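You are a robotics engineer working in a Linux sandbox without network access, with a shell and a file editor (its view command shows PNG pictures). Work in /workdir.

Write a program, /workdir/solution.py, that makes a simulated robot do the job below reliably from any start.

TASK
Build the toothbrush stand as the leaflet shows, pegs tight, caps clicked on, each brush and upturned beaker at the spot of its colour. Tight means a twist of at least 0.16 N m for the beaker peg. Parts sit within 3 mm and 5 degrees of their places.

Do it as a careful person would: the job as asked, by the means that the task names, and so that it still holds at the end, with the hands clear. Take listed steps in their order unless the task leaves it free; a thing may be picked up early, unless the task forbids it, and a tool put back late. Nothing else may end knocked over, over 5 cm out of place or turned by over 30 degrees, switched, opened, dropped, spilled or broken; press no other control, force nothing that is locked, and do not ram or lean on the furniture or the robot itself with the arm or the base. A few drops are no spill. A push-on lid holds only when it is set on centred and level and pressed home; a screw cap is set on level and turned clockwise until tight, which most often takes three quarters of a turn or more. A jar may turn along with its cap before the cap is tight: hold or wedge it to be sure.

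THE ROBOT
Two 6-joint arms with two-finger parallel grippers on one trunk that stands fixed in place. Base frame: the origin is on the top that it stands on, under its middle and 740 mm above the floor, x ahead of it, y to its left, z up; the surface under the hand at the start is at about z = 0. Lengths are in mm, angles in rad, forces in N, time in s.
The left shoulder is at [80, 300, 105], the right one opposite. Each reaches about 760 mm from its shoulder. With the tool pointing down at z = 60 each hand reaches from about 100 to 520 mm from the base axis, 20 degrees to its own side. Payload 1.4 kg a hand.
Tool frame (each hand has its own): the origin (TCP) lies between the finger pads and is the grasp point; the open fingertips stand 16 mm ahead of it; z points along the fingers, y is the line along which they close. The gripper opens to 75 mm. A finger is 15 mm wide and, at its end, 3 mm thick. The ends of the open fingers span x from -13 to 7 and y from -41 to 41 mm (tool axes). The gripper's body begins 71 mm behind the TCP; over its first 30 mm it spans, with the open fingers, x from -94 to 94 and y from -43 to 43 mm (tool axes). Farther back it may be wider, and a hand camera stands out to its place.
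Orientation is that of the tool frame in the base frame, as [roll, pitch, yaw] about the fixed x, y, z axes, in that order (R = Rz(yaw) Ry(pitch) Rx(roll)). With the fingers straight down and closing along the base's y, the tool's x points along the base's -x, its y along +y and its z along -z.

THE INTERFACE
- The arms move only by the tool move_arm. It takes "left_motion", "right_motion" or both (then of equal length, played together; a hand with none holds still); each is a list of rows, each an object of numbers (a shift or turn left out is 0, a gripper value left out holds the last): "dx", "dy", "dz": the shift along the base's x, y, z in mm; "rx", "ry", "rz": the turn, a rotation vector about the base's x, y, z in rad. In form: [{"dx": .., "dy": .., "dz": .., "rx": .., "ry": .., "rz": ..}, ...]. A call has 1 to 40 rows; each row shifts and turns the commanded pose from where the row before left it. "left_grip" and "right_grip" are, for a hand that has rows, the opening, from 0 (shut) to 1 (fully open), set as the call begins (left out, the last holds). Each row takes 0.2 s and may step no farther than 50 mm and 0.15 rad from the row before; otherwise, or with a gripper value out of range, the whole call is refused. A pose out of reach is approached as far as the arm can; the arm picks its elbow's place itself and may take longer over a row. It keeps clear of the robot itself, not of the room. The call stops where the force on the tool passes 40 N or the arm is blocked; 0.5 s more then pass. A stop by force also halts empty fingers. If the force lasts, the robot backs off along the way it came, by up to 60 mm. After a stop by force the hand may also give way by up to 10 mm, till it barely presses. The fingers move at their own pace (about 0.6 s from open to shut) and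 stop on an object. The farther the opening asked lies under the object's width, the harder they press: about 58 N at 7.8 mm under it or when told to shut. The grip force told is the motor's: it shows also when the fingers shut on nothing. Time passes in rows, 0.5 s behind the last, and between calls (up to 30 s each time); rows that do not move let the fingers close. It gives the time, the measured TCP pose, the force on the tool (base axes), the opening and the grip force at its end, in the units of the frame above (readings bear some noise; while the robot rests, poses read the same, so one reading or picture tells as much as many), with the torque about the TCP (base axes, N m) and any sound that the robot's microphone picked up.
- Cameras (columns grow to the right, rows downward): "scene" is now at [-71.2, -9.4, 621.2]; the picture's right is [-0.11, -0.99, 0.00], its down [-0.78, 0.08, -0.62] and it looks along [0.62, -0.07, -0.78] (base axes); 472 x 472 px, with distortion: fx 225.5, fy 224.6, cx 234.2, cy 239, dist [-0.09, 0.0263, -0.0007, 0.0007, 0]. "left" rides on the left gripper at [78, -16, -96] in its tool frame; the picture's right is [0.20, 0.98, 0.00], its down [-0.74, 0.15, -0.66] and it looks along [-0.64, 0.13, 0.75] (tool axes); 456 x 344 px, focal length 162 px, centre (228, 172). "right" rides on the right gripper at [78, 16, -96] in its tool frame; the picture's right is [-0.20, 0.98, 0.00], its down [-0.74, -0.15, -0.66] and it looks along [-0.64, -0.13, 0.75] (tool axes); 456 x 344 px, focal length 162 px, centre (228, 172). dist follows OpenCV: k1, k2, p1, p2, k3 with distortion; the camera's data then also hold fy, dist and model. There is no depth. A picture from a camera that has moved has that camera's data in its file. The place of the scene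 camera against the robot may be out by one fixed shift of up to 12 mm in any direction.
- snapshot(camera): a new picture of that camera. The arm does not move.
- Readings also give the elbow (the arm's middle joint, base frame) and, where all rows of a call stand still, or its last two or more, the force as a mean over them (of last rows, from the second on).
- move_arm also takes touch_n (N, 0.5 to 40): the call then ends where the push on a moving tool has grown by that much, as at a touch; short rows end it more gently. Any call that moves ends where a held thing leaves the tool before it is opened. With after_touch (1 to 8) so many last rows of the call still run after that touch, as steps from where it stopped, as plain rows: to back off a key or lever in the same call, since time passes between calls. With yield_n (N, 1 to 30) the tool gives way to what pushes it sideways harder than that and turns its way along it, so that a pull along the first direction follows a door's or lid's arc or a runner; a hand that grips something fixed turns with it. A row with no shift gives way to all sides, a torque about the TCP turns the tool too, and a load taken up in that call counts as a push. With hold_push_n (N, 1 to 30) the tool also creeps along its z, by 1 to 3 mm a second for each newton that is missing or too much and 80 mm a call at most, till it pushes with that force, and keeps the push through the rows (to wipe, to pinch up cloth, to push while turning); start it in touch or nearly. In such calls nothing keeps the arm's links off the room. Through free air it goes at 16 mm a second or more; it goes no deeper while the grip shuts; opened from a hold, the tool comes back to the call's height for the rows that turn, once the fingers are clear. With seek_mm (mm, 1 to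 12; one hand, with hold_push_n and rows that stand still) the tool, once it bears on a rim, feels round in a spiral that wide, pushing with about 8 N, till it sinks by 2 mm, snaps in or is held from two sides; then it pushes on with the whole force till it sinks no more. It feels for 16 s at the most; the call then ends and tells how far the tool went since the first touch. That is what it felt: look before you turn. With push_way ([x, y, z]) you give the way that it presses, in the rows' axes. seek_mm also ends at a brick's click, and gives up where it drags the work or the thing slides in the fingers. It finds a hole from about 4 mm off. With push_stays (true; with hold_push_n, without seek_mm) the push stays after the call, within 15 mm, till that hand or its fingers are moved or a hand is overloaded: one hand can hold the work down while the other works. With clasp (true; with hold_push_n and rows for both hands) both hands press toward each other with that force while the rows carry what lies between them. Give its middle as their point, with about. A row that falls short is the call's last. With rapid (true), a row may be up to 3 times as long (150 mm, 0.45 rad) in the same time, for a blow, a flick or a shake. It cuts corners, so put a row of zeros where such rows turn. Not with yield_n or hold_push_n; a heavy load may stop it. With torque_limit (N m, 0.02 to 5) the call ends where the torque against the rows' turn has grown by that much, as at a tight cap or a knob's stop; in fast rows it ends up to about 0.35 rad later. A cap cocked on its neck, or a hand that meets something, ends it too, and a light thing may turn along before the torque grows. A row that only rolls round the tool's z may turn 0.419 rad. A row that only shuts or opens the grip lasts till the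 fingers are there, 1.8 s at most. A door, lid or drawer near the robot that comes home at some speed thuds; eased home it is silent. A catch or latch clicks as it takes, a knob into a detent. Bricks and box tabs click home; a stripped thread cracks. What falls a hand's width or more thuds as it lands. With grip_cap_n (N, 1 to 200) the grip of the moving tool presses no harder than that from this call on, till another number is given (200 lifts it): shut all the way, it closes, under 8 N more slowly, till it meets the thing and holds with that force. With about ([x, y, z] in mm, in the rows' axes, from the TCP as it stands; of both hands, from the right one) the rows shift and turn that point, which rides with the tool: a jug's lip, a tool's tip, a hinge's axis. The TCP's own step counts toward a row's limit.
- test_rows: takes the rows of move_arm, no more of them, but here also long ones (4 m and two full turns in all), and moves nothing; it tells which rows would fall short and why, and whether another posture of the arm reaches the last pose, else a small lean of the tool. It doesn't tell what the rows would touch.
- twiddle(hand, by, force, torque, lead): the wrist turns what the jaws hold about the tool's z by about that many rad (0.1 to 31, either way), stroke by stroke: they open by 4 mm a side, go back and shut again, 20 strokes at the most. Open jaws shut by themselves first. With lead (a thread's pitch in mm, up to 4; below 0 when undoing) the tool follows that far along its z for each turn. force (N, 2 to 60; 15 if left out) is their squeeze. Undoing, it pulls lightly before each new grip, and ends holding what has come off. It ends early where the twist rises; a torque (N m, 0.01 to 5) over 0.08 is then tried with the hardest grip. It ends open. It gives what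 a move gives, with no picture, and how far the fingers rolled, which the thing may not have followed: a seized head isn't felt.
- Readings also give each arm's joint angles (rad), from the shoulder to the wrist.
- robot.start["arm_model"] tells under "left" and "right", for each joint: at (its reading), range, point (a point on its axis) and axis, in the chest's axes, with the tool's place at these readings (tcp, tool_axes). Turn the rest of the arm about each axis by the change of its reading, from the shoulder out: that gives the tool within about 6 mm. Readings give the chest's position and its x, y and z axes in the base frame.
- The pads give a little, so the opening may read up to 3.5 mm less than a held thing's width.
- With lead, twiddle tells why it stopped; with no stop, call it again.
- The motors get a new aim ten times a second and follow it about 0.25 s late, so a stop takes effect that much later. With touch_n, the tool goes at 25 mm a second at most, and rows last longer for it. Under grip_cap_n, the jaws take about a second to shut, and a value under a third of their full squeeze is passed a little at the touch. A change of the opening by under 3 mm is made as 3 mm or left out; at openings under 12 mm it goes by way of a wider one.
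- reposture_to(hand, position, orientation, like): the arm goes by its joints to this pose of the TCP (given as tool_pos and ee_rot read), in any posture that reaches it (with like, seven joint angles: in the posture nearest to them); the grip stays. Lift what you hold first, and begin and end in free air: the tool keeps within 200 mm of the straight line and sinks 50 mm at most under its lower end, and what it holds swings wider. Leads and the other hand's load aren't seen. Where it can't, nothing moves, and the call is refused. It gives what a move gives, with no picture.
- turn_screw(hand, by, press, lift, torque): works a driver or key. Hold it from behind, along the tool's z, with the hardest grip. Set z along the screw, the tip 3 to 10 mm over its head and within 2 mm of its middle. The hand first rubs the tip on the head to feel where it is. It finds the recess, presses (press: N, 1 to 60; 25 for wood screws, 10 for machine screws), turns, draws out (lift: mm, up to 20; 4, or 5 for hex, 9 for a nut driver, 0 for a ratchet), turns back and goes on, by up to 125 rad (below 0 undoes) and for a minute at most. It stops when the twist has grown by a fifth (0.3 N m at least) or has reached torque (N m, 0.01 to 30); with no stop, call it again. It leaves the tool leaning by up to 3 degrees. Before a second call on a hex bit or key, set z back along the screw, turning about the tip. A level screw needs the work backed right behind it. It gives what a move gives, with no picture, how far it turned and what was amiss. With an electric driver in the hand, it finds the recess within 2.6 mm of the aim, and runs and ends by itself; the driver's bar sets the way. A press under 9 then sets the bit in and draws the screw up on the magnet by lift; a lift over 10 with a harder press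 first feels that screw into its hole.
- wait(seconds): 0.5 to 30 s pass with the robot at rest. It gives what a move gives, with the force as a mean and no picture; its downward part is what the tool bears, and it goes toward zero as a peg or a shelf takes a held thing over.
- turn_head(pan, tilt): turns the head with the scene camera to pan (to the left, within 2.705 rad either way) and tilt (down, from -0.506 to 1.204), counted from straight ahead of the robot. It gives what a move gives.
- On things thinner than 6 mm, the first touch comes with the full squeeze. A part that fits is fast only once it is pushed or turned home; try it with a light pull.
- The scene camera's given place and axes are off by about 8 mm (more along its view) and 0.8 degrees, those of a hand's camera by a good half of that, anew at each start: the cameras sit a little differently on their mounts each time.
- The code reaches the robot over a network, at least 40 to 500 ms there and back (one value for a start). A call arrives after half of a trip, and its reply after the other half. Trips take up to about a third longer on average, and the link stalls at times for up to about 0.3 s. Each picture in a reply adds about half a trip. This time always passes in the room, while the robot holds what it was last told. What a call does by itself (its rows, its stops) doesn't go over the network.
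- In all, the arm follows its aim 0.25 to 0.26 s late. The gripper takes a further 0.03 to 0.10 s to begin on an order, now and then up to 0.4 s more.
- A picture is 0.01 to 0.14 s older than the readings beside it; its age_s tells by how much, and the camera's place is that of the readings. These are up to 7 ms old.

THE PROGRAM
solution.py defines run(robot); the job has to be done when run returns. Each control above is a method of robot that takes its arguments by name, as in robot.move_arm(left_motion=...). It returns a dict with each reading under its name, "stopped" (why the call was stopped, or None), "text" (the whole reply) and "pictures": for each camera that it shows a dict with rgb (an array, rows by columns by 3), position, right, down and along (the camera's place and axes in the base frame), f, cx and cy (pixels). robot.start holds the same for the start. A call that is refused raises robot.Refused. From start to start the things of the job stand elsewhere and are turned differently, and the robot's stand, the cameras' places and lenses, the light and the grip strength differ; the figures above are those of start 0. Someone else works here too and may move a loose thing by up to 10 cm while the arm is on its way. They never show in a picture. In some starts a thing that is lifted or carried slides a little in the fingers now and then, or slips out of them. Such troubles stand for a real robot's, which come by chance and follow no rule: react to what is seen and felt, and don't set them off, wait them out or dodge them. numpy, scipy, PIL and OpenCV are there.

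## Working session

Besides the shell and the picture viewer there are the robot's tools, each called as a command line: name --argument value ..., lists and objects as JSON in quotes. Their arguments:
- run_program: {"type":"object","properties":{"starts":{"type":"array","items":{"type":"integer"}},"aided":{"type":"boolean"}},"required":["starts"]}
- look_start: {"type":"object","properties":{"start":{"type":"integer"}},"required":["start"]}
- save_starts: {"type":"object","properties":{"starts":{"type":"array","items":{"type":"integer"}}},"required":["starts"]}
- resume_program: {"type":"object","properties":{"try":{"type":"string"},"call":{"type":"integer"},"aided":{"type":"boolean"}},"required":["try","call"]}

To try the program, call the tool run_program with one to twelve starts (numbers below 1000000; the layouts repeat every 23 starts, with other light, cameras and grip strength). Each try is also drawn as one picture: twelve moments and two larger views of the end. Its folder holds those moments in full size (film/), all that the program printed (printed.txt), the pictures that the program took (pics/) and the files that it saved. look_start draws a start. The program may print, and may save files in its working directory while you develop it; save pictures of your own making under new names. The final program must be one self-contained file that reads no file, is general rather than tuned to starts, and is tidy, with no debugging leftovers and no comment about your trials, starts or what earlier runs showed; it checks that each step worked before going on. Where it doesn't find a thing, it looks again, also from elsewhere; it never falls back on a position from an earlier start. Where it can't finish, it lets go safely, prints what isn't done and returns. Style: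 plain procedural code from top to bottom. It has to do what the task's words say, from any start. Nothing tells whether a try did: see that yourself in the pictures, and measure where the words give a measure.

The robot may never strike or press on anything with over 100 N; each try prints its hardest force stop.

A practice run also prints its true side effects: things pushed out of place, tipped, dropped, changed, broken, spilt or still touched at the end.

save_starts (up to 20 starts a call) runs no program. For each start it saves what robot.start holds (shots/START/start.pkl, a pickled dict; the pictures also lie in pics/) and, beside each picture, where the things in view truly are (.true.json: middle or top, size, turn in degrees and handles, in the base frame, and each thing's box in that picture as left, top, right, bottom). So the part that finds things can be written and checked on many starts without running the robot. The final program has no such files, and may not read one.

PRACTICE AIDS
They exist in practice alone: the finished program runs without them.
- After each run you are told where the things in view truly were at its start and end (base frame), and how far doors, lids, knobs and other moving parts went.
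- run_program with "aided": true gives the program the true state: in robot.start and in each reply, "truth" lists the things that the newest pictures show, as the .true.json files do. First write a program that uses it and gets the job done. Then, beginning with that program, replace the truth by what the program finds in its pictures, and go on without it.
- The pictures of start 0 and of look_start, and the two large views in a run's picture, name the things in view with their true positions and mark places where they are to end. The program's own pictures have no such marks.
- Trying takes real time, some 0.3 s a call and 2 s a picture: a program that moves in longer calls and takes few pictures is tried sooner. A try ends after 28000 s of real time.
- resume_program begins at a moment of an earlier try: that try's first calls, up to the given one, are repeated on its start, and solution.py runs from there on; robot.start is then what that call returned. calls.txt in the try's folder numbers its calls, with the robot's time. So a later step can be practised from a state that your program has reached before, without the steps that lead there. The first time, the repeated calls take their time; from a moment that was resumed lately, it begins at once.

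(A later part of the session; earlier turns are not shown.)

View /workdir/v/st.png

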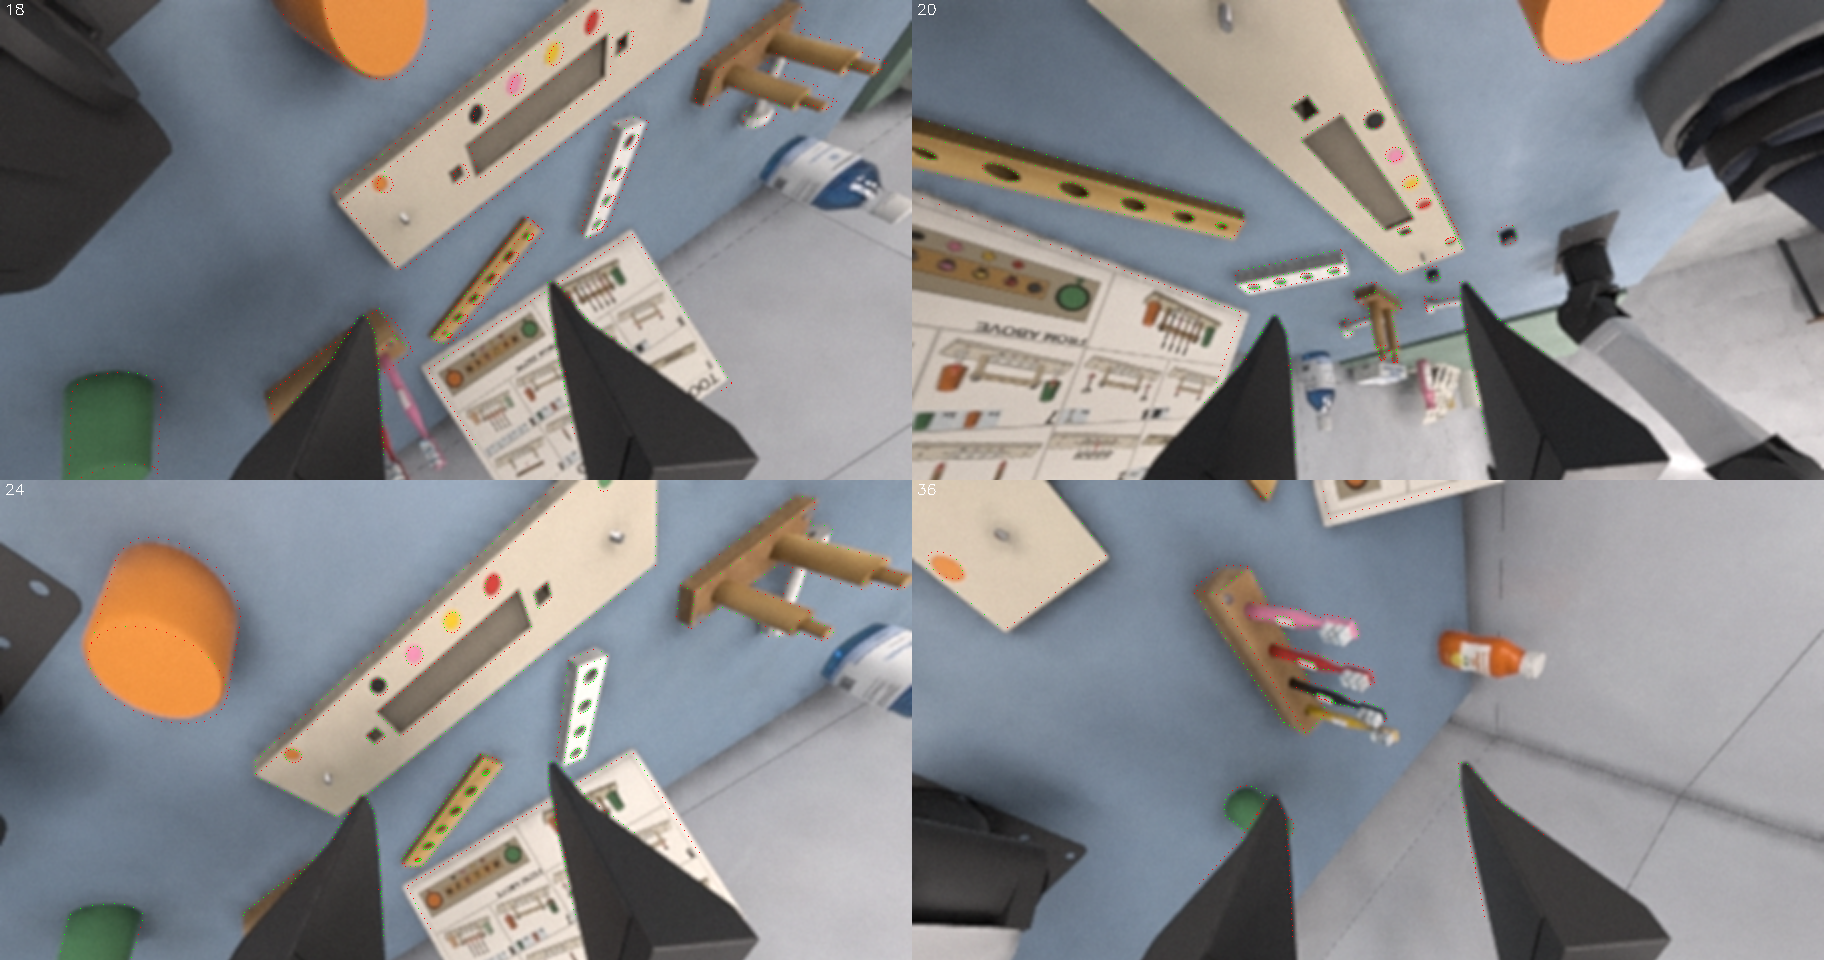

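```bash
cd /workdir/dev; export OMP_NUM_THREADS=1; cat > t11.py <<'E'
from st import *
def show(run,n,name,idx=0,sc=5,loose=False):
    v,first=restore('/workdir/runs/%s/st_%04d.pkl'%(run,n))
    t=S.named(name)[idx]
    if not t.holder: S.track(S.named('foot')[0],v)
    pose,sl=S.expected(t,v);cov=sl@S.world.covariance@sl.T+np.diag(2*S.MODEL_ERROR)**2
    if loose: p=S.play_of(t);cov=cov+p@p.T
    s=S.fit(v,S.stage(v),t,pose,S.root_of(cov))
    im=cv2.resize(v.rgb.astype(np.uint8),None,fx=sc,fy=sc,interpolation=cv2.INTER_CUBIC)
    if s is None: print(n,name,'none');return np.zeros((450,450,3),np.uint8)
    for uv,nn,o,k in zip(s.edges.pixels,s.edges.normals,s.offsets,s.found):
        cv2.circle(im,tuple(map(int,np.round((uv+.5)*sc-.5))),1,(0,255,0) if k and abs(o)<.8 else (255,0,0) if k else (0,0,255),-1)
    c=s.edges.pixels.mean(0)*sc;im=np.pad(im,((300,300),(300,300),(0,0)));x,y=c.astype(int)+300
    im=im[y-225:y+225,x-225:x+225].copy();cv2.putText(im,'%s %d q%.2f s%.1f'%(run[4:],n,s.quality,s.surprise),(4,14),0,.5,(255,255,255))
    print(n,name,s.quality.round(2),s.count,round(s.surprise,1),S.untwist(S.inv(pose)@s.best),np.sqrt(np.diag(cov)))
    return im
def sheet(ims,c=4):
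    ims+=[ims[0]*0]*(-len(ims)%c);cv2.imwrite('/workdir/v/st.png',np.vstack([np.hstack(ims[i:i+c]) for i in range(0,len(ims),c)])[...,::-1])
if __name__=='__main__':
    sheet([show('012_start3',18,'beaker',1,4),show('012_start3',24,'beaker',1,4),show('012_start1',131,'post',0),show('012_start1',131,'post',1),
       show('012_start5',152,'post',0),show('012_start5',152,'post',1),show('012_start5',147,'dish',0,3),show('012_start5',183,'bridge',0,2)])
E
python t11.py; sed -n 112,135p ../runs/012_start1/printed.txt | cut -c1-170
```

```text
18 beaker 0.56 15 2.2 [ 0.6  -0.91 -0.11  0.    0.   -0.  ] [0.49 0.54 0.67 0.   0.   0.01]
24 beaker 0.78 46 5.1 [-2.21  4.39 -0.99  0.06  0.05 -0.  ] [1.11 1.54 0.87 0.02 0.01 0.01]
131 post none
131 post 0.66 56 1.8 [-0.46 -0.57 -0.05 -0.    0.    0.  ] [0.38 0.39 0.36 0.   0.   0.01]
152 post 0.5 29 4.5 [-0.71 -0.42  1.13 -0.01  0.    0.  ] [0.34 0.45 0.4  0.01 0.   0.01]
152 post none
147 dish 0.87 74 11.1 [-2.7  -0.55 -2.43 -0.02  0.02 -0.  ] [0.41 0.38 0.44 0.01 0.   0.  ]
183 bridge 0.27 49 2.8 [-0.38  0.1   0.03  0.   -0.   -0.01] [0.33 0.31 0.33 0.   0.   0.  ]
#115  look left foot9/0 leaf10/0 hold!3/1 post8/1 brid9/0 dish9/0
    held [ 0.15  -0.238  0.371 -0.     0.017 -0.002] 17.5
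    seen t=24.0 [  0.3   0.5  -0.2   6.9 -21.1 -15.8] [-2.0, 2.4, -1.4] gap 17.5
#119  look left foot9/0 leaf8/1 hold!3/1 post9/1 brid9/0 dish10/0
  placed post [ 0.603  0.153 -0.35  -0.001 -0.004 -0.012]
== checkpoint 119 t=300 cpu=15
 move post wood left tilt 30 cost 6.0 [ 251. -197.    8.]
#121  look left foot9/2 hold8/0 post10/0 post10/0 dish8/1 cap9/0
#123  look left foot9/1 hold8/1 post9/1 brid6/0 dish9/1 cap10/0
    settle 1.34 [-3.4 -6.6  7.8 -7.2  0.  -2.1]
    gap 18.0 52.2
#127  look left foot10/1 hold8/1 post10/0 post6/0 brid7/1 dish9/1
    held [ 0.335 -0.145 -0.469  0.001 -0.006  0.   ] 18.0
#129  look left foot9/2 leaf10/0 rack9/0 post6/1 brus8/0 brus7/0 brus7/0 brid9/1 dish7/1 beak9/0 beak9/1
    held [ 0.253 -0.185 -0.356 -0.    -0.017  0.002] 18.0
#131    shifted post [  1.9    2.45 -14.49   0.06  -0.05   0.01]
  look left foot9/2 leaf9/0 rack9/0 post7/3 brus7/0 brus8/0 brid9/1 dish7/2 beak8/0 beak10/1
    held [10.285 -0.409 11.119 -0.01  -0.097  0.002] 18.0
File "solution.py", line 1596, in run
    _run(Counted(robot, 0))
    ~~~~^^^^^^^^^^^^^^^^^^^
  File "solution.py", line 1521, in run
    build()
    ~~~~~^^
```

View /workdir/v/st.png

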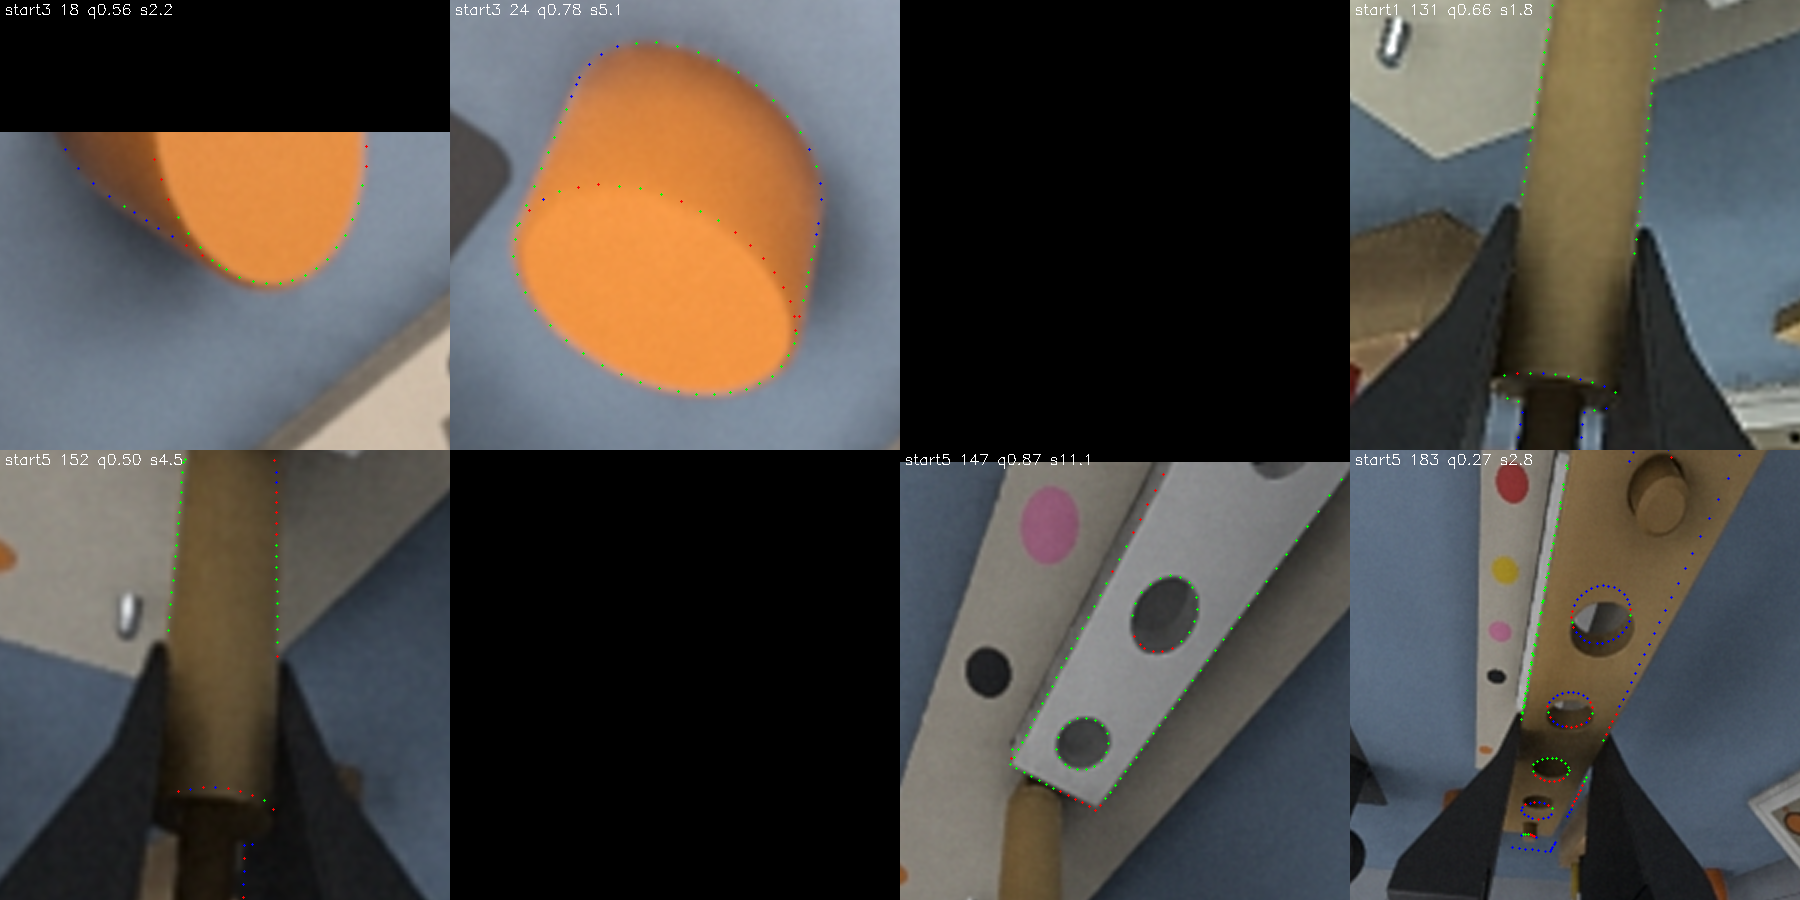

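```bash
cd /workdir/dev; export OMP_NUM_THREADS=1; cat > t12.py <<'E'
"""fit statistics over saved studies"""
from st import *
import collections
def one(f):
    out=[]
    try: v,first=restore(f)
    except Exception as e: return out
    if not v.arm: return out
    foot=S.named('foot')[0]
    S.track(foot,v)
    eye=S.eye_of(v)[0][:3,3]
    for t in S.world.things:
        if t.pose is None or (not t.holder and S.norm(S.middle_of(t)-eye)>400): continue
        pose,sl=S.expected(t,v);sc=S.stage(v)
        if (~S.visible_edges(v,sc,t,pose).crease).sum()<11: continue
        cov=sl@S.world.covariance@sl.T+np.diag(2*t.coarse*S.MODEL_ERROR)**2
        s=S.fit(v,sc,t,pose,S.root_of(cov));row=dict(f=f[14:],name=t.name+('*' if t.holder else ''),paint=t.paint,q=s.quality if s else 0,n=s.count if s else 0,s=s.surprise if s else 0)
        if t.loose and not(s and s.quality>.85 and s.surprise<3):
            p=S.play_of(t);s2=S.fit(v,sc,t,pose,S.root_of(cov+p@p.T))
            if s2: row.update(q2=s2.quality,n2=s2.count,s2=s2.surprise,d=S.untwist(S.inv(pose)@s2.best))
        out.append(row)
    return out
if __name__=='__main__':
    from multiprocessing import Pool
    fs=sorted(sum([glob.glob('/workdir/runs/%s/st_*.pkl'%a) for a in sys.argv[1:]],[]))
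    rows=sum(Pool(2).map(one,fs),[]);pickle.dump(rows,open('/tmp/rows.pkl','wb'))
    by=collections.defaultdict(list)
    for r in rows: by[r['name']].append((r['q'],r['s']))
    for k,a in sorted(by.items()):
        a=np.array(a);print('%-9s n=%3d q10/50 %.2f %.2f  <.6: %.2f  sur50/90 %.1f %.1f'%(k,len(a),*np.percentile(a[:,0],[10,50]),(a[:,0]<.6).mean(),*np.percentile(a[:,1],[50,90])))
E
time python t12.py '012_*' '013_*' | grep -v shifted
```

```text
beaker    n= 39 q10/50 0.85 0.97  <.6: 0.05  sur50/90 1.4 2.4
bridge    n=139 q10/50 0.86 0.92  <.6: 0.00  sur50/90 0.9 1.5
bridge*   n= 10 q10/50 0.27 0.87  <.6: 0.20  sur50/90 1.9 2.6
brush     n=100 q10/50 0.50 0.71  <.6: 0.16  sur50/90 1.0 1.9
cap       n= 84 q10/50 0.74 1.00  <.6: 0.05  sur50/90 0.7 1.3
cap*      n=  8 q10/50 0.89 0.98  <.6: 0.00  sur50/90 0.6 2.1
dish      n=115 q10/50 0.89 0.97  <.6: 0.00  sur50/90 0.9 3.0
dish*     n= 68 q10/50 0.73 0.82  <.6: 0.01  sur50/90 1.3 5.3
foot      n=218 q10/50 0.89 0.99  <.6: 0.00  sur50/90 0.5 1.2
holder    n=121 q10/50 0.38 0.67  <.6: 0.45  sur50/90 1.2 1.8
leaflet   n= 24 q10/50 0.71 0.99  <.6: 0.00  sur50/90 0.7 1.3
peg       n= 37 q10/50 0.70 0.91  <.6: 0.03  sur50/90 1.3 2.0
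post      n= 99 q10/50 0.90 1.00  <.6: 0.00  sur50/90 1.0 1.9
post*     n= 63 q10/50 0.78 0.85  <.6: 0.02  sur50/90 1.2 2.1
rack      n= 34 q10/50 0.76 0.87  <.6: 0.00  sur50/90 1.5 2.4
real	0m24.529s
user	0m42.458s
sys	0m1.874s
```

```bash
cd /workdir/dev; export OMP_NUM_THREADS=1; cat > t13.py <<'E'
from t11 import *
rows=pickle.load(open('/tmp/rows.pkl','rb'))
name=sys.argv[1];sc=int(sys.argv[2])
R=[r for r in rows if r['name']==name and r['q']<float(sys.argv[3])]
R=R[::max(1,len(R)//8)][:8]
ims=[]
for r in R:
    run,f=r['f'].split('/');v,_=restore('/workdir/runs/'+r['f']);T=S.named(name.strip('*'))
    k=[i for i,t in enumerate(T) if t.paint==r['paint'] and bool(t.holder)==name.endswith('*') and t.pose is not None][0]
    ims.append(show(run,int(f[3:7]),name.strip('*'),k,sc))
sheet(ims)
E
python t13.py holder 4 0.6 >/dev/null
```

```text
(no output)
```

View /workdir/v/st.png

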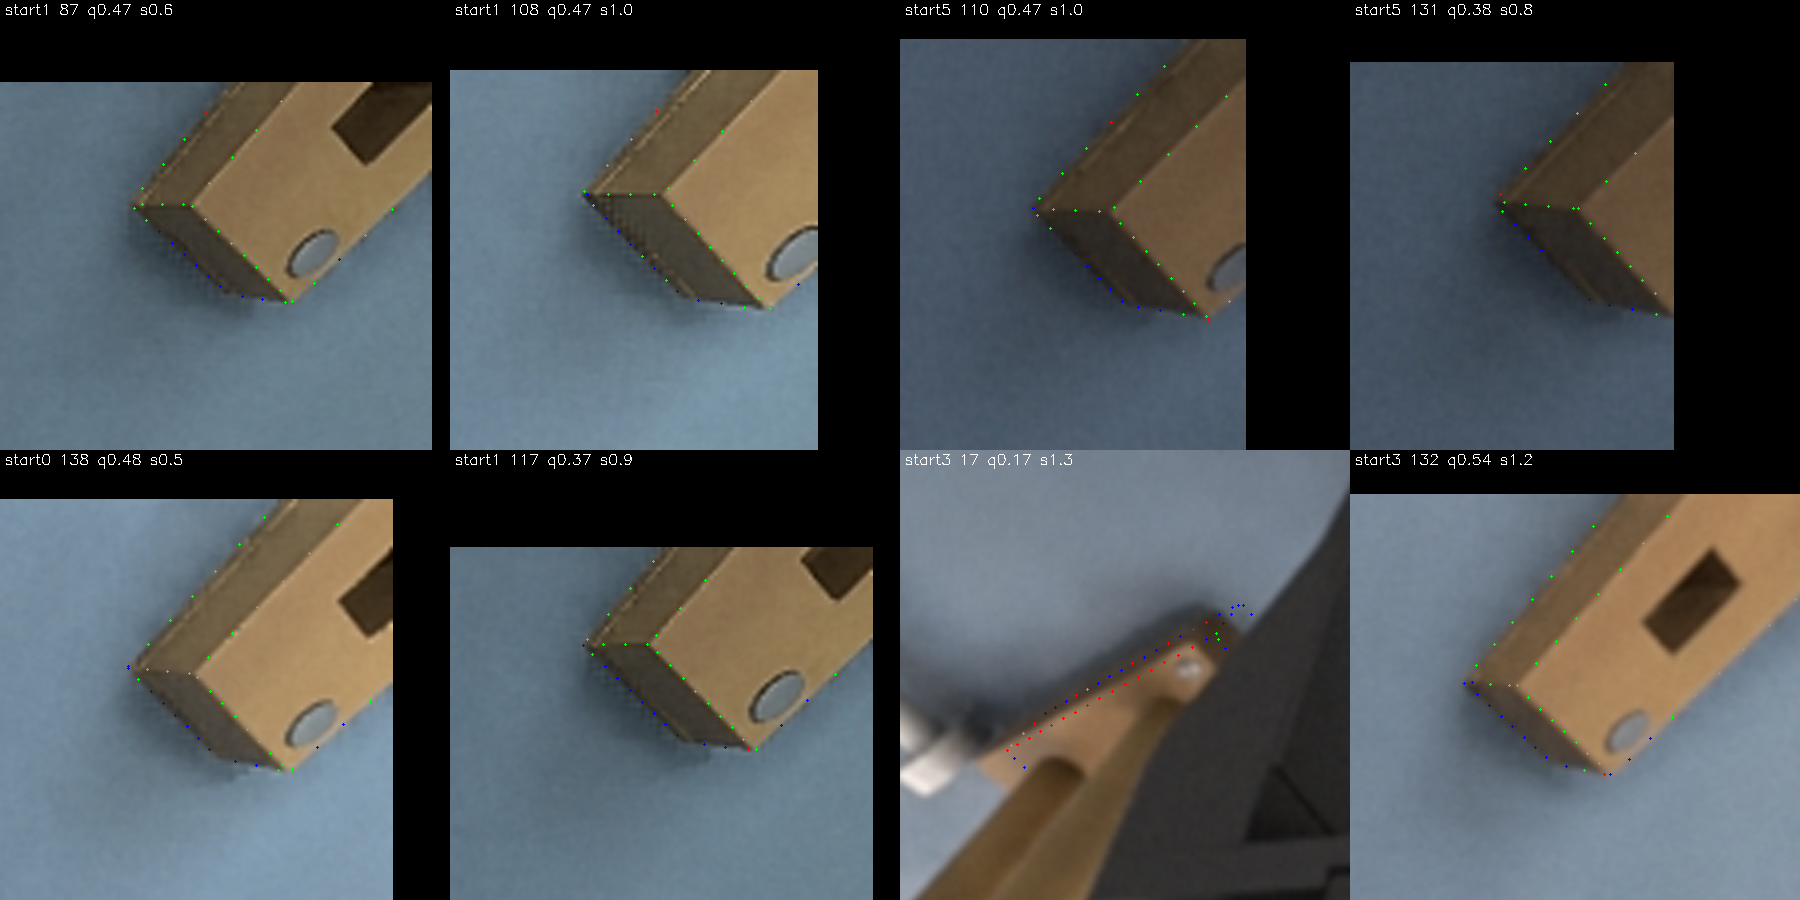

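```bash
cd /workdir/dev; export OMP_NUM_THREADS=1; cat ed.py; python - <<'E'
from ed import *
sub('e_vision','''    good = (found & (np.abs(misses) < 0.8))[~edges.crease]
''','''    good = found & (np.abs(misses) < 0.8)
''')
sub('e_vision','quality=good.mean(), count=good.sum(), share=edges.share,','quality=good[edges.outline].mean(), count=good[~edges.crease].sum(), share=edges.share,')
sub('e_vision','''        if (~edges.crease).sum() < 8:
            return None''','''        if edges.outline.sum() < 8:
            return None''')
sub('e_vision','crease=crease[k], mark=mark[k],','crease=crease[k], outline=~(crease | mark)[k],')
sub('f_find','if (~edges.crease).sum() < 11:','if edges.outline.sum() < 11:')
sub('b_parts','box(0, -7, 157, 183, 11, 10, "blind")','box(0, -7, 156, 184, 12.5, 10, "blind")')
sub('b_parts','"wood": [(0.68, 1.05), (0.02, 0.15), (-1.1, 0.5)]','"wood": [(0.68, 1.05), (0.02, 0.15), (-1.5, 0.5)]')
sub('e_vision','''    steps = np.arange(-reach - 2.5, reach + 2.6, 0.5)''','''    steps = np.arange(-reach - 3, reach + 3.1, 0.5)''')
sub('e_vision','''    inner = slice(5, -5)
    peaks = (contrast[:, inner] >= contrast[:, 4:-6]) & (contrast[:, inner] >= contrast[:, 6:-4])
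    before, after = np.maximum(painted[:, 1:-9], painted[:, 3:-7]), painted[:, 9:-1]''','''    inner = slice(6, -6)
    peaks = (contrast[:, inner] >= contrast[:, 5:-7]) & (contrast[:, inner] >= contrast[:, 7:-5])
    before, after = np.max([painted[:, k:k - 12] for k in (0, 2, 4)], 0), painted[:, 10:-2]''')
sub('e_vision','np.arange(2, 9)]','np.arange(3, 10)]')
sub('e_vision','steps[best + 5]','steps[best + 6]')
E
sed -i 's/(~S.visible_edges(v,sc,t,pose).crease).sum()/S.visible_edges(v,sc,t,pose).outline.sum()/' t12.py; python t12.py '012_*' '013_*' | grep -v shifted; python - <<'E'
import pickle,numpy as np
np.set_printoptions(precision=2,suppress=True,linewidth=200)
for r in pickle.load(open('/tmp/rows.pkl','rb')):
    if 'q2' in r and r['q2']>.6 and (r['q2']>r['q']+.1 or r['s']>r['s2']+3 or r['n2']>1.15*r['n']+2): print(r['f'][:10],r['f'][14:18],r['name'],'q%.2f n%d s%.1f -> q%.2f n%d s%.1f'%(r['q'],r['n'],r['s'],r['q2'],r['n2'],r['s2']),r['d'])
E
```

```text
def sub(f,a,b):
    f='/workdir/src/'+f if '/' not in f else f
    s=open(f).read(); assert s.count(a)==1,(f,s.count(a),a); open(f,'w').write(s.replace(a,b))
012_start1 0056 dish* q0.75 n129 s9.9 -> q0.77 n130 s0.5 [-0.6   0.07  0.27  0.    0.05  0.  ]
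012_start1 0073 dish* q0.26 n45 s3.7 -> q0.77 n144 s1.2 [-1.76  0.14  0.95  0.01  0.12  0.  ]
012_start1 0127 post* q0.61 n43 s0.9 -> q0.71 n50 s4.0 [  6.75   6.95 -13.16   0.14  -0.13   0.  ]
012_start3 0008 peg q0.93 n41 s4.3 -> q0.98 n43 s1.1 [-0.38  2.89 -0.34 -0.02  0.01 -0.  ]
012_start5 0042 peg q0.81 n21 s1.0 -> q0.92 n24 s0.9 [ 0.15  0.72 -2.28 -0.    0.    0.  ]
012_start5 0060 dish* q0.78 n123 s5.3 -> q0.78 n123 s0.5 [ 0.58  0.01 -0.28  0.   -0.04 -0.  ]
012_start5 0077 dish* q0.75 n117 s5.0 -> q0.75 n118 s0.3 [ 0.76  0.02 -0.19 -0.   -0.04 -0.  ]
012_start5 0084 dish* q0.69 n108 s3.4 -> q0.78 n145 s0.4 [-0.4   0.17  0.46  0.01  0.03  0.  ]
012_start5 0090 post q0.80 n12 s0.9 -> q1.00 n15 s1.2 [ 0.68  2.    0.5   0.02 -0.   -0.  ]
012_start5 0139 peg q0.84 n16 s1.1 -> q0.95 n19 s0.7 [-0.77  0.84 -1.01  0.02  0.01 -0.  ]
012_start5 0147 dish q0.87 n74 s11.1 -> q0.91 n77 s4.9 [-3.18 -1.41 -1.67 -0.07  0.05  0.  ]
012_start5 0152 post* q0.47 n27 s4.3 -> q0.82 n45 s1.0 [ 2.16 -8.7   1.69 -0.1  -0.02 -0.  ]
012_start5 0183 bridge* q0.27 n49 s2.8 -> q0.92 n165 s1.0 [-1.21  0.02  0.89  0.    0.12 -0.  ]
012_start5 0198 bridge* q0.27 n45 s2.5 -> q0.93 n152 s1.3 [-1.45  0.08  0.94  0.01  0.14  0.  ]
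013_start0 0059 dish* q0.88 n156 s5.2 -> q0.87 n154 s0.8 [-0.46  0.15  0.3   0.01  0.03  0.  ]
013_start0 0067 dish* q0.88 n155 s7.1 -> q0.86 n152 s0.4 [ 0.7  -0.01 -0.13  0.   -0.04  0.  ]
013_start1 0043 dish* q0.78 n148 s4.0 -> q0.80 n152 s0.3 [-0.35 -0.12  0.21 -0.    0.02 -0.  ]
013_start1 0067 dish* q0.86 n165 s7.1 -> q0.84 n162 s0.3 [ 0.66  0.03 -0.2  -0.   -0.04 -0.  ]
013_start1 0088 dish* q0.80 n151 s4.9 -> q0.82 n157 s0.3 [-0.32 -0.09  0.12 -0.    0.03 -0.  ]
013_start1 0117 dish q0.96 n22 s4.4 -> q0.90 n19 s1.0 [2.3  0.39 0.18 0.02 0.   0.  ]
013_start5 0035 dish* q0.82 n149 s5.6 -> q0.85 n154 s0.8 [ 0.59  0.06  0.62 -0.01 -0.04  0.  ]
013_start5 0044 dish* q0.85 n154 s6.4 -> q0.88 n160 s0.5 [-0.73  0.05 -0.33  0.01  0.04  0.  ]
013_start5 0054 dish* q0.87 n159 s5.6 -> q0.86 n156 s0.4 [ 0.63  0.07  0.52  0.   -0.04 -0.  ]
013_start5 0062 dish* q0.85 n155 s5.3 -> q0.85 n156 s0.6 [ 0.56 -0.18  0.5  -0.01 -0.03 -0.  ]
013_start5 0086 dish* q0.88 n160 s4.9 -> q0.87 n159 s0.3 [-0.6   0.06 -0.22  0.    0.03  0.  ]Traceback (most recent call last):
  File "<stdin>", line 2, in <module>
  File "/workdir/dev/ed.py", line 3, in sub
    s=open(f).read(); assert s.count(a)==1,(f,s.count(a),a); open(f,'w').write(s.replace(a,b))
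      ~~~~^^^
FileNotFoundError: [Errno 2] No such file or directory: '/workdir/src/e_vision'
multiprocessing.pool.RemoteTraceback: 
"""
Traceback (most recent call last):
  File "/workdir/dev/t12.py", line 15, in one
    if S.visible_edges(v,sc,t,pose).outline.sum()<11: continue
       ^^^^^^^^^^^^^^^^^^^^^^^^^^^^^^^^^^^^
AttributeError: 'types.SimpleNamespace' object has no attribute 'outline'
"""

The above exception was the direct cause of the following exception:

Traceback (most recent call last):
  File "/workdir/dev/t12.py", line 26, in <module>
    rows=sum(Pool(2).map(one,fs),[]);pickle.dump(rows,open('/tmp/rows.pkl','wb'))
             ~~~~~~~~~~~^^^^^^^^
AttributeError: 'types.SimpleNamespace' object has no attribute 'outline'
```

```bash
cd /workdir/dev; export OMP_NUM_THREADS=1; cat > ed.py <<'E'
def sub(f,a,b):
    f='/workdir/src/'+f.removesuffix('.py')+'.py' if '/' not in f else f
    s=open(f).read(); assert s.count(a)==1,(f,s.count(a),a); open(f,'w').write(s.replace(a,b))
E
python - <<'E'
from ed import *
sub('e_vision','''    good = (found & (np.abs(misses) < 0.8))[~edges.crease]
''','''    good = found & (np.abs(misses) < 0.8)
''')
sub('e_vision','quality=good.mean(), count=good.sum(), share=edges.share,\n               surprise','quality=good[edges.outline].mean(), count=good[~edges.crease].sum(),\n               share=edges.share, surprise')
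sub('e_vision','''        if (~edges.crease).sum() < 8:
            return None''','''        if edges.outline.sum() < 8:
            return None''')
sub('e_vision','crease=crease[k], mark=mark[k],','crease=crease[k], outline=~(crease | mark)[k],')
sub('f_find','if (~edges.crease).sum() < 11:','if edges.outline.sum() < 11:')
sub('b_parts','box(0, -7, 157, 183, 11, 10, "blind")','box(0, -7, 156, 184, 12.5, 10, "blind")')
sub('b_parts','"wood": [(0.68, 1.05), (0.02, 0.15), (-1.1, 0.5)]','"wood": [(0.68, 1.05), (0.02, 0.15), (-1.5, 0.5)]')
sub('e_vision','''    steps = np.arange(-reach - 2.5, reach + 2.6, 0.5)''','''    steps = np.arange(-reach - 3, reach + 3.1, 0.5)''')
sub('e_vision','''    inner = slice(5, -5)
    peaks = (contrast[:, inner] >= contrast[:, 4:-6]) & (contrast[:, inner] >= contrast[:, 6:-4])
    before, after = np.maximum(painted[:, 1:-9], painted[:, 3:-7]), painted[:, 9:-1]''','''    inner = slice(6, -6)
    peaks = (contrast[:, inner] >= contrast[:, 5:-7]) & (contrast[:, inner] >= contrast[:, 7:-5])
    before, after = np.max([painted[:, k:k - 12] for k in (0, 2, 4)], 0), painted[:, 10:-2]''')
sub('e_vision','np.arange(2, 9)]','np.arange(3, 10)]')
sub('e_vision','steps[best + 5]','steps[best + 6]')
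sub('f_find','''not (convincing(sighting) and sighting.surprise < 4 and sighting.quality > 0.8):''','''not (convincing(sighting) and sighting.surprise < 3 and sighting.quality > 0.8):''')
sub('f_find','''        if convincing(shifted) and (not convincing(sighting) or shifted.quality > sighting.quality + 0.1
                                    or sighting.surprise > shifted.surprise + 4):''','''        if convincing(shifted) and merit(shifted) > merit(sighting) + 4:''')
sub('f_find','''def play_of(thing):''','''def merit(sighting):
    return sighting.count / 4 - sighting.surprise ** 2 / 2 if sighting else 0


def play_of(thing):''')
E
python t12.py '012_*' '013_*' | grep -v shifted; python t13.py brush 4 0.8 > /dev/null
```

```text
beaker    n= 39 q10/50 0.89 0.97  <.6: 0.00  sur50/90 1.4 2.4
bridge    n=139 q10/50 0.70 0.87  <.6: 0.01  sur50/90 0.9 1.5
bridge*   n= 10 q10/50 0.37 0.97  <.6: 0.20  sur50/90 2.1 2.7
brush     n=100 q10/50 0.65 0.78  <.6: 0.06  sur50/90 1.0 1.8
cap       n= 84 q10/50 0.76 1.00  <.6: 0.04  sur50/90 0.8 1.4
cap*      n=  8 q10/50 0.89 0.98  <.6: 0.00  sur50/90 0.6 2.1
dish      n= 83 q10/50 0.86 0.96  <.6: 0.00  sur50/90 1.1 3.0
dish*     n= 68 q10/50 0.86 0.97  <.6: 0.01  sur50/90 1.2 5.3
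foot      n=218 q10/50 0.79 1.00  <.6: 0.01  sur50/90 0.6 1.2
holder    n=121 q10/50 0.47 0.75  <.6: 0.38  sur50/90 1.2 1.8
leaflet   n= 24 q10/50 0.93 1.00  <.6: 0.00  sur50/90 0.7 1.5
peg       n= 37 q10/50 0.73 0.90  <.6: 0.03  sur50/90 1.2 1.9
post      n= 99 q10/50 0.93 1.00  <.6: 0.01  sur50/90 1.1 1.8
post*     n= 63 q10/50 0.85 0.90  <.6: 0.00  sur50/90 1.3 2.2
rack      n= 34 q10/50 0.79 0.87  <.6: 0.00  sur50/90 1.5 2.4
```

View /workdir/v/st.png

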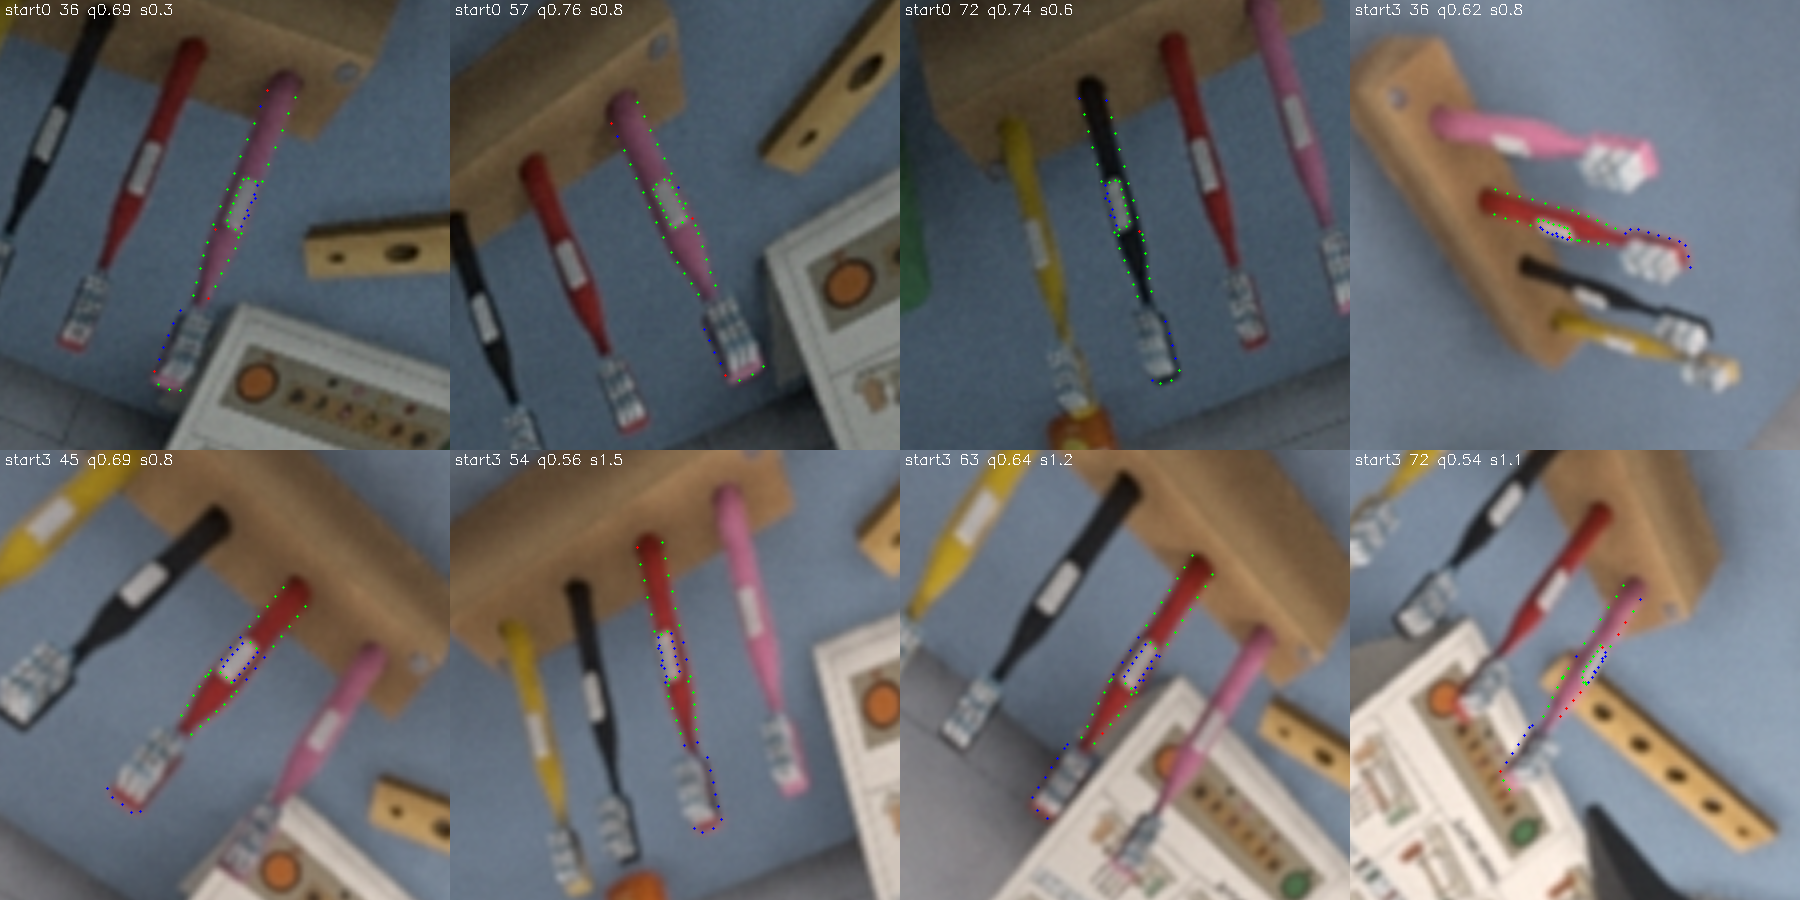

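```bash
cd /workdir/dev; export OMP_NUM_THREADS=1; python - <<'E'
from ed import *
sub('a_geometry','''def loft(low, high, role="body"):''','''def loft(low, high, role="body"):''')
sub('a_geometry','''edges=edges, role=role,''','''edges=edges, role=role, faint=False,''')
sub('a_geometry','''def disc(x, y, z, width):''','''def faint(solid):
    """A solid whose edges often do not show, so that it tells nothing when they are missing."""
    solid.faint = True
    return solid


def disc(x, y, z, width):''')
sub('b_parts','''BRUSH = [cone(0, 0, 0, 119, 11.2, 11.2, "smooth"), cone(0, 0, 119, 154.5, 11.2, 4, "smooth"),
         box(0, 0, 154.5, 185, 11.5, 3, "smooth"), box(0, -7, 156, 184, 12.5, 10, "blind"),
         box(0, -6.3, 96.5, 118.5, 6, 0.04, "mark")]''','''BRUSH = [cone(0, 0, 0, 96, 11.2, 11.2, "smooth"), faint(cone(0, 0, 96, 119, 11.2, 11.2, "smooth")),
         cone(0, 0, 119, 154.5, 11.2, 4, "smooth"), faint(box(0, 0, 154.5, 185, 11.5, 3, "smooth")),
         box(0, -7, 157, 183, 11, 10, "blind"), faint(box(0, -6.3, 96.5, 118.5, 6, 0.04, "mark"))]''')
sub('e_vision','''    mark = np.repeat([solid.role == "mark" for solid in solids], [len(rows) for rows in found])
''','''    mark, faint = np.repeat([(solid.role == "mark", solid.faint) for solid in solids], [len(rows) for rows in found], 0).T
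''')
sub('e_vision','outline=~(crease | mark)[k],','telling=~(crease | faint)[k],')
sub('e_vision','if edges.outline.sum() < 8:','if edges.telling.sum() < 8:')
sub('e_vision','good[edges.outline].mean()','good[edges.telling].mean()')
sub('f_find','edges.outline.sum()','edges.telling.sum()')
E
sed -i 's/\.outline\./.telling./' t12.py
python - <<'E'
import re
s=open('/workdir/dev/st.py').read()
if 'faint' not in s:
    s=s.replace("    cov=S.world.covariance.copy()","    for t in S.world.fixed:\n        for x in t.solids: x.faint=False\n    cov=S.world.covariance.copy()")
    open('/workdir/dev/st.py','w').write(s)
E
python t12.py '012_*' '013_*' | grep -v shifted;  python st.py 012_start0 27 30 33 | cut -c1-200;  python st.py 012_start3 22 27 30 | cut -c1-200
```

```text
beaker    n= 39 q10/50 0.90 0.97  <.6: 0.00  sur50/90 1.4 2.4
bridge    n=139 q10/50 0.86 0.92  <.6: 0.00  sur50/90 0.9 1.5
bridge*   n= 10 q10/50 0.28 0.87  <.6: 0.20  sur50/90 2.1 2.7
brush     n= 98 q10/50 0.74 0.91  <.6: 0.01  sur50/90 1.0 1.9
cap       n= 84 q10/50 0.76 1.00  <.6: 0.04  sur50/90 0.7 1.4
cap*      n=  8 q10/50 0.89 0.98  <.6: 0.00  sur50/90 0.6 2.1
dish      n=115 q10/50 0.89 0.97  <.6: 0.00  sur50/90 0.9 3.1
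dish*     n= 68 q10/50 0.73 0.82  <.6: 0.01  sur50/90 1.2 5.3
foot      n=218 q10/50 0.89 0.99  <.6: 0.00  sur50/90 0.5 1.2
holder    n=121 q10/50 0.47 0.75  <.6: 0.39  sur50/90 1.2 1.8
leaflet   n= 24 q10/50 0.93 1.00  <.6: 0.00  sur50/90 0.7 1.5
peg       n= 37 q10/50 0.74 0.92  <.6: 0.03  sur50/90 1.3 2.0
post      n= 99 q10/50 0.92 1.00  <.6: 0.00  sur50/90 1.1 1.8
post*     n= 63 q10/50 0.85 0.90  <.6: 0.00  sur50/90 1.3 2.2
rack      n= 34 q10/50 0.79 0.87  <.6: 0.00  sur50/90 1.5 2.4
  look right rack7/1 beak10/1 beak9/0
  look right rack8/1 brus9/0 brus8/0 brus8/0 brus8/1 brid10/1 beak9/1
  look right rack9/1 brus9/0 brus8/0 brus8/1 brus9/1 brid10/1 beak10/1
  look right foot9/2 rack8/1 brus9/1 brus7/0 brus8/1 brid9/1 dish8/0 cap!7/1 cap10/0
  look right foot9/1 rack9/2 brus8/1 brus9/2 brus9/1 brus9/1 brid9/0
  look right rack9/2 brus9/0 brus7/3 brus8/1 brus8/0 beak10/2
```

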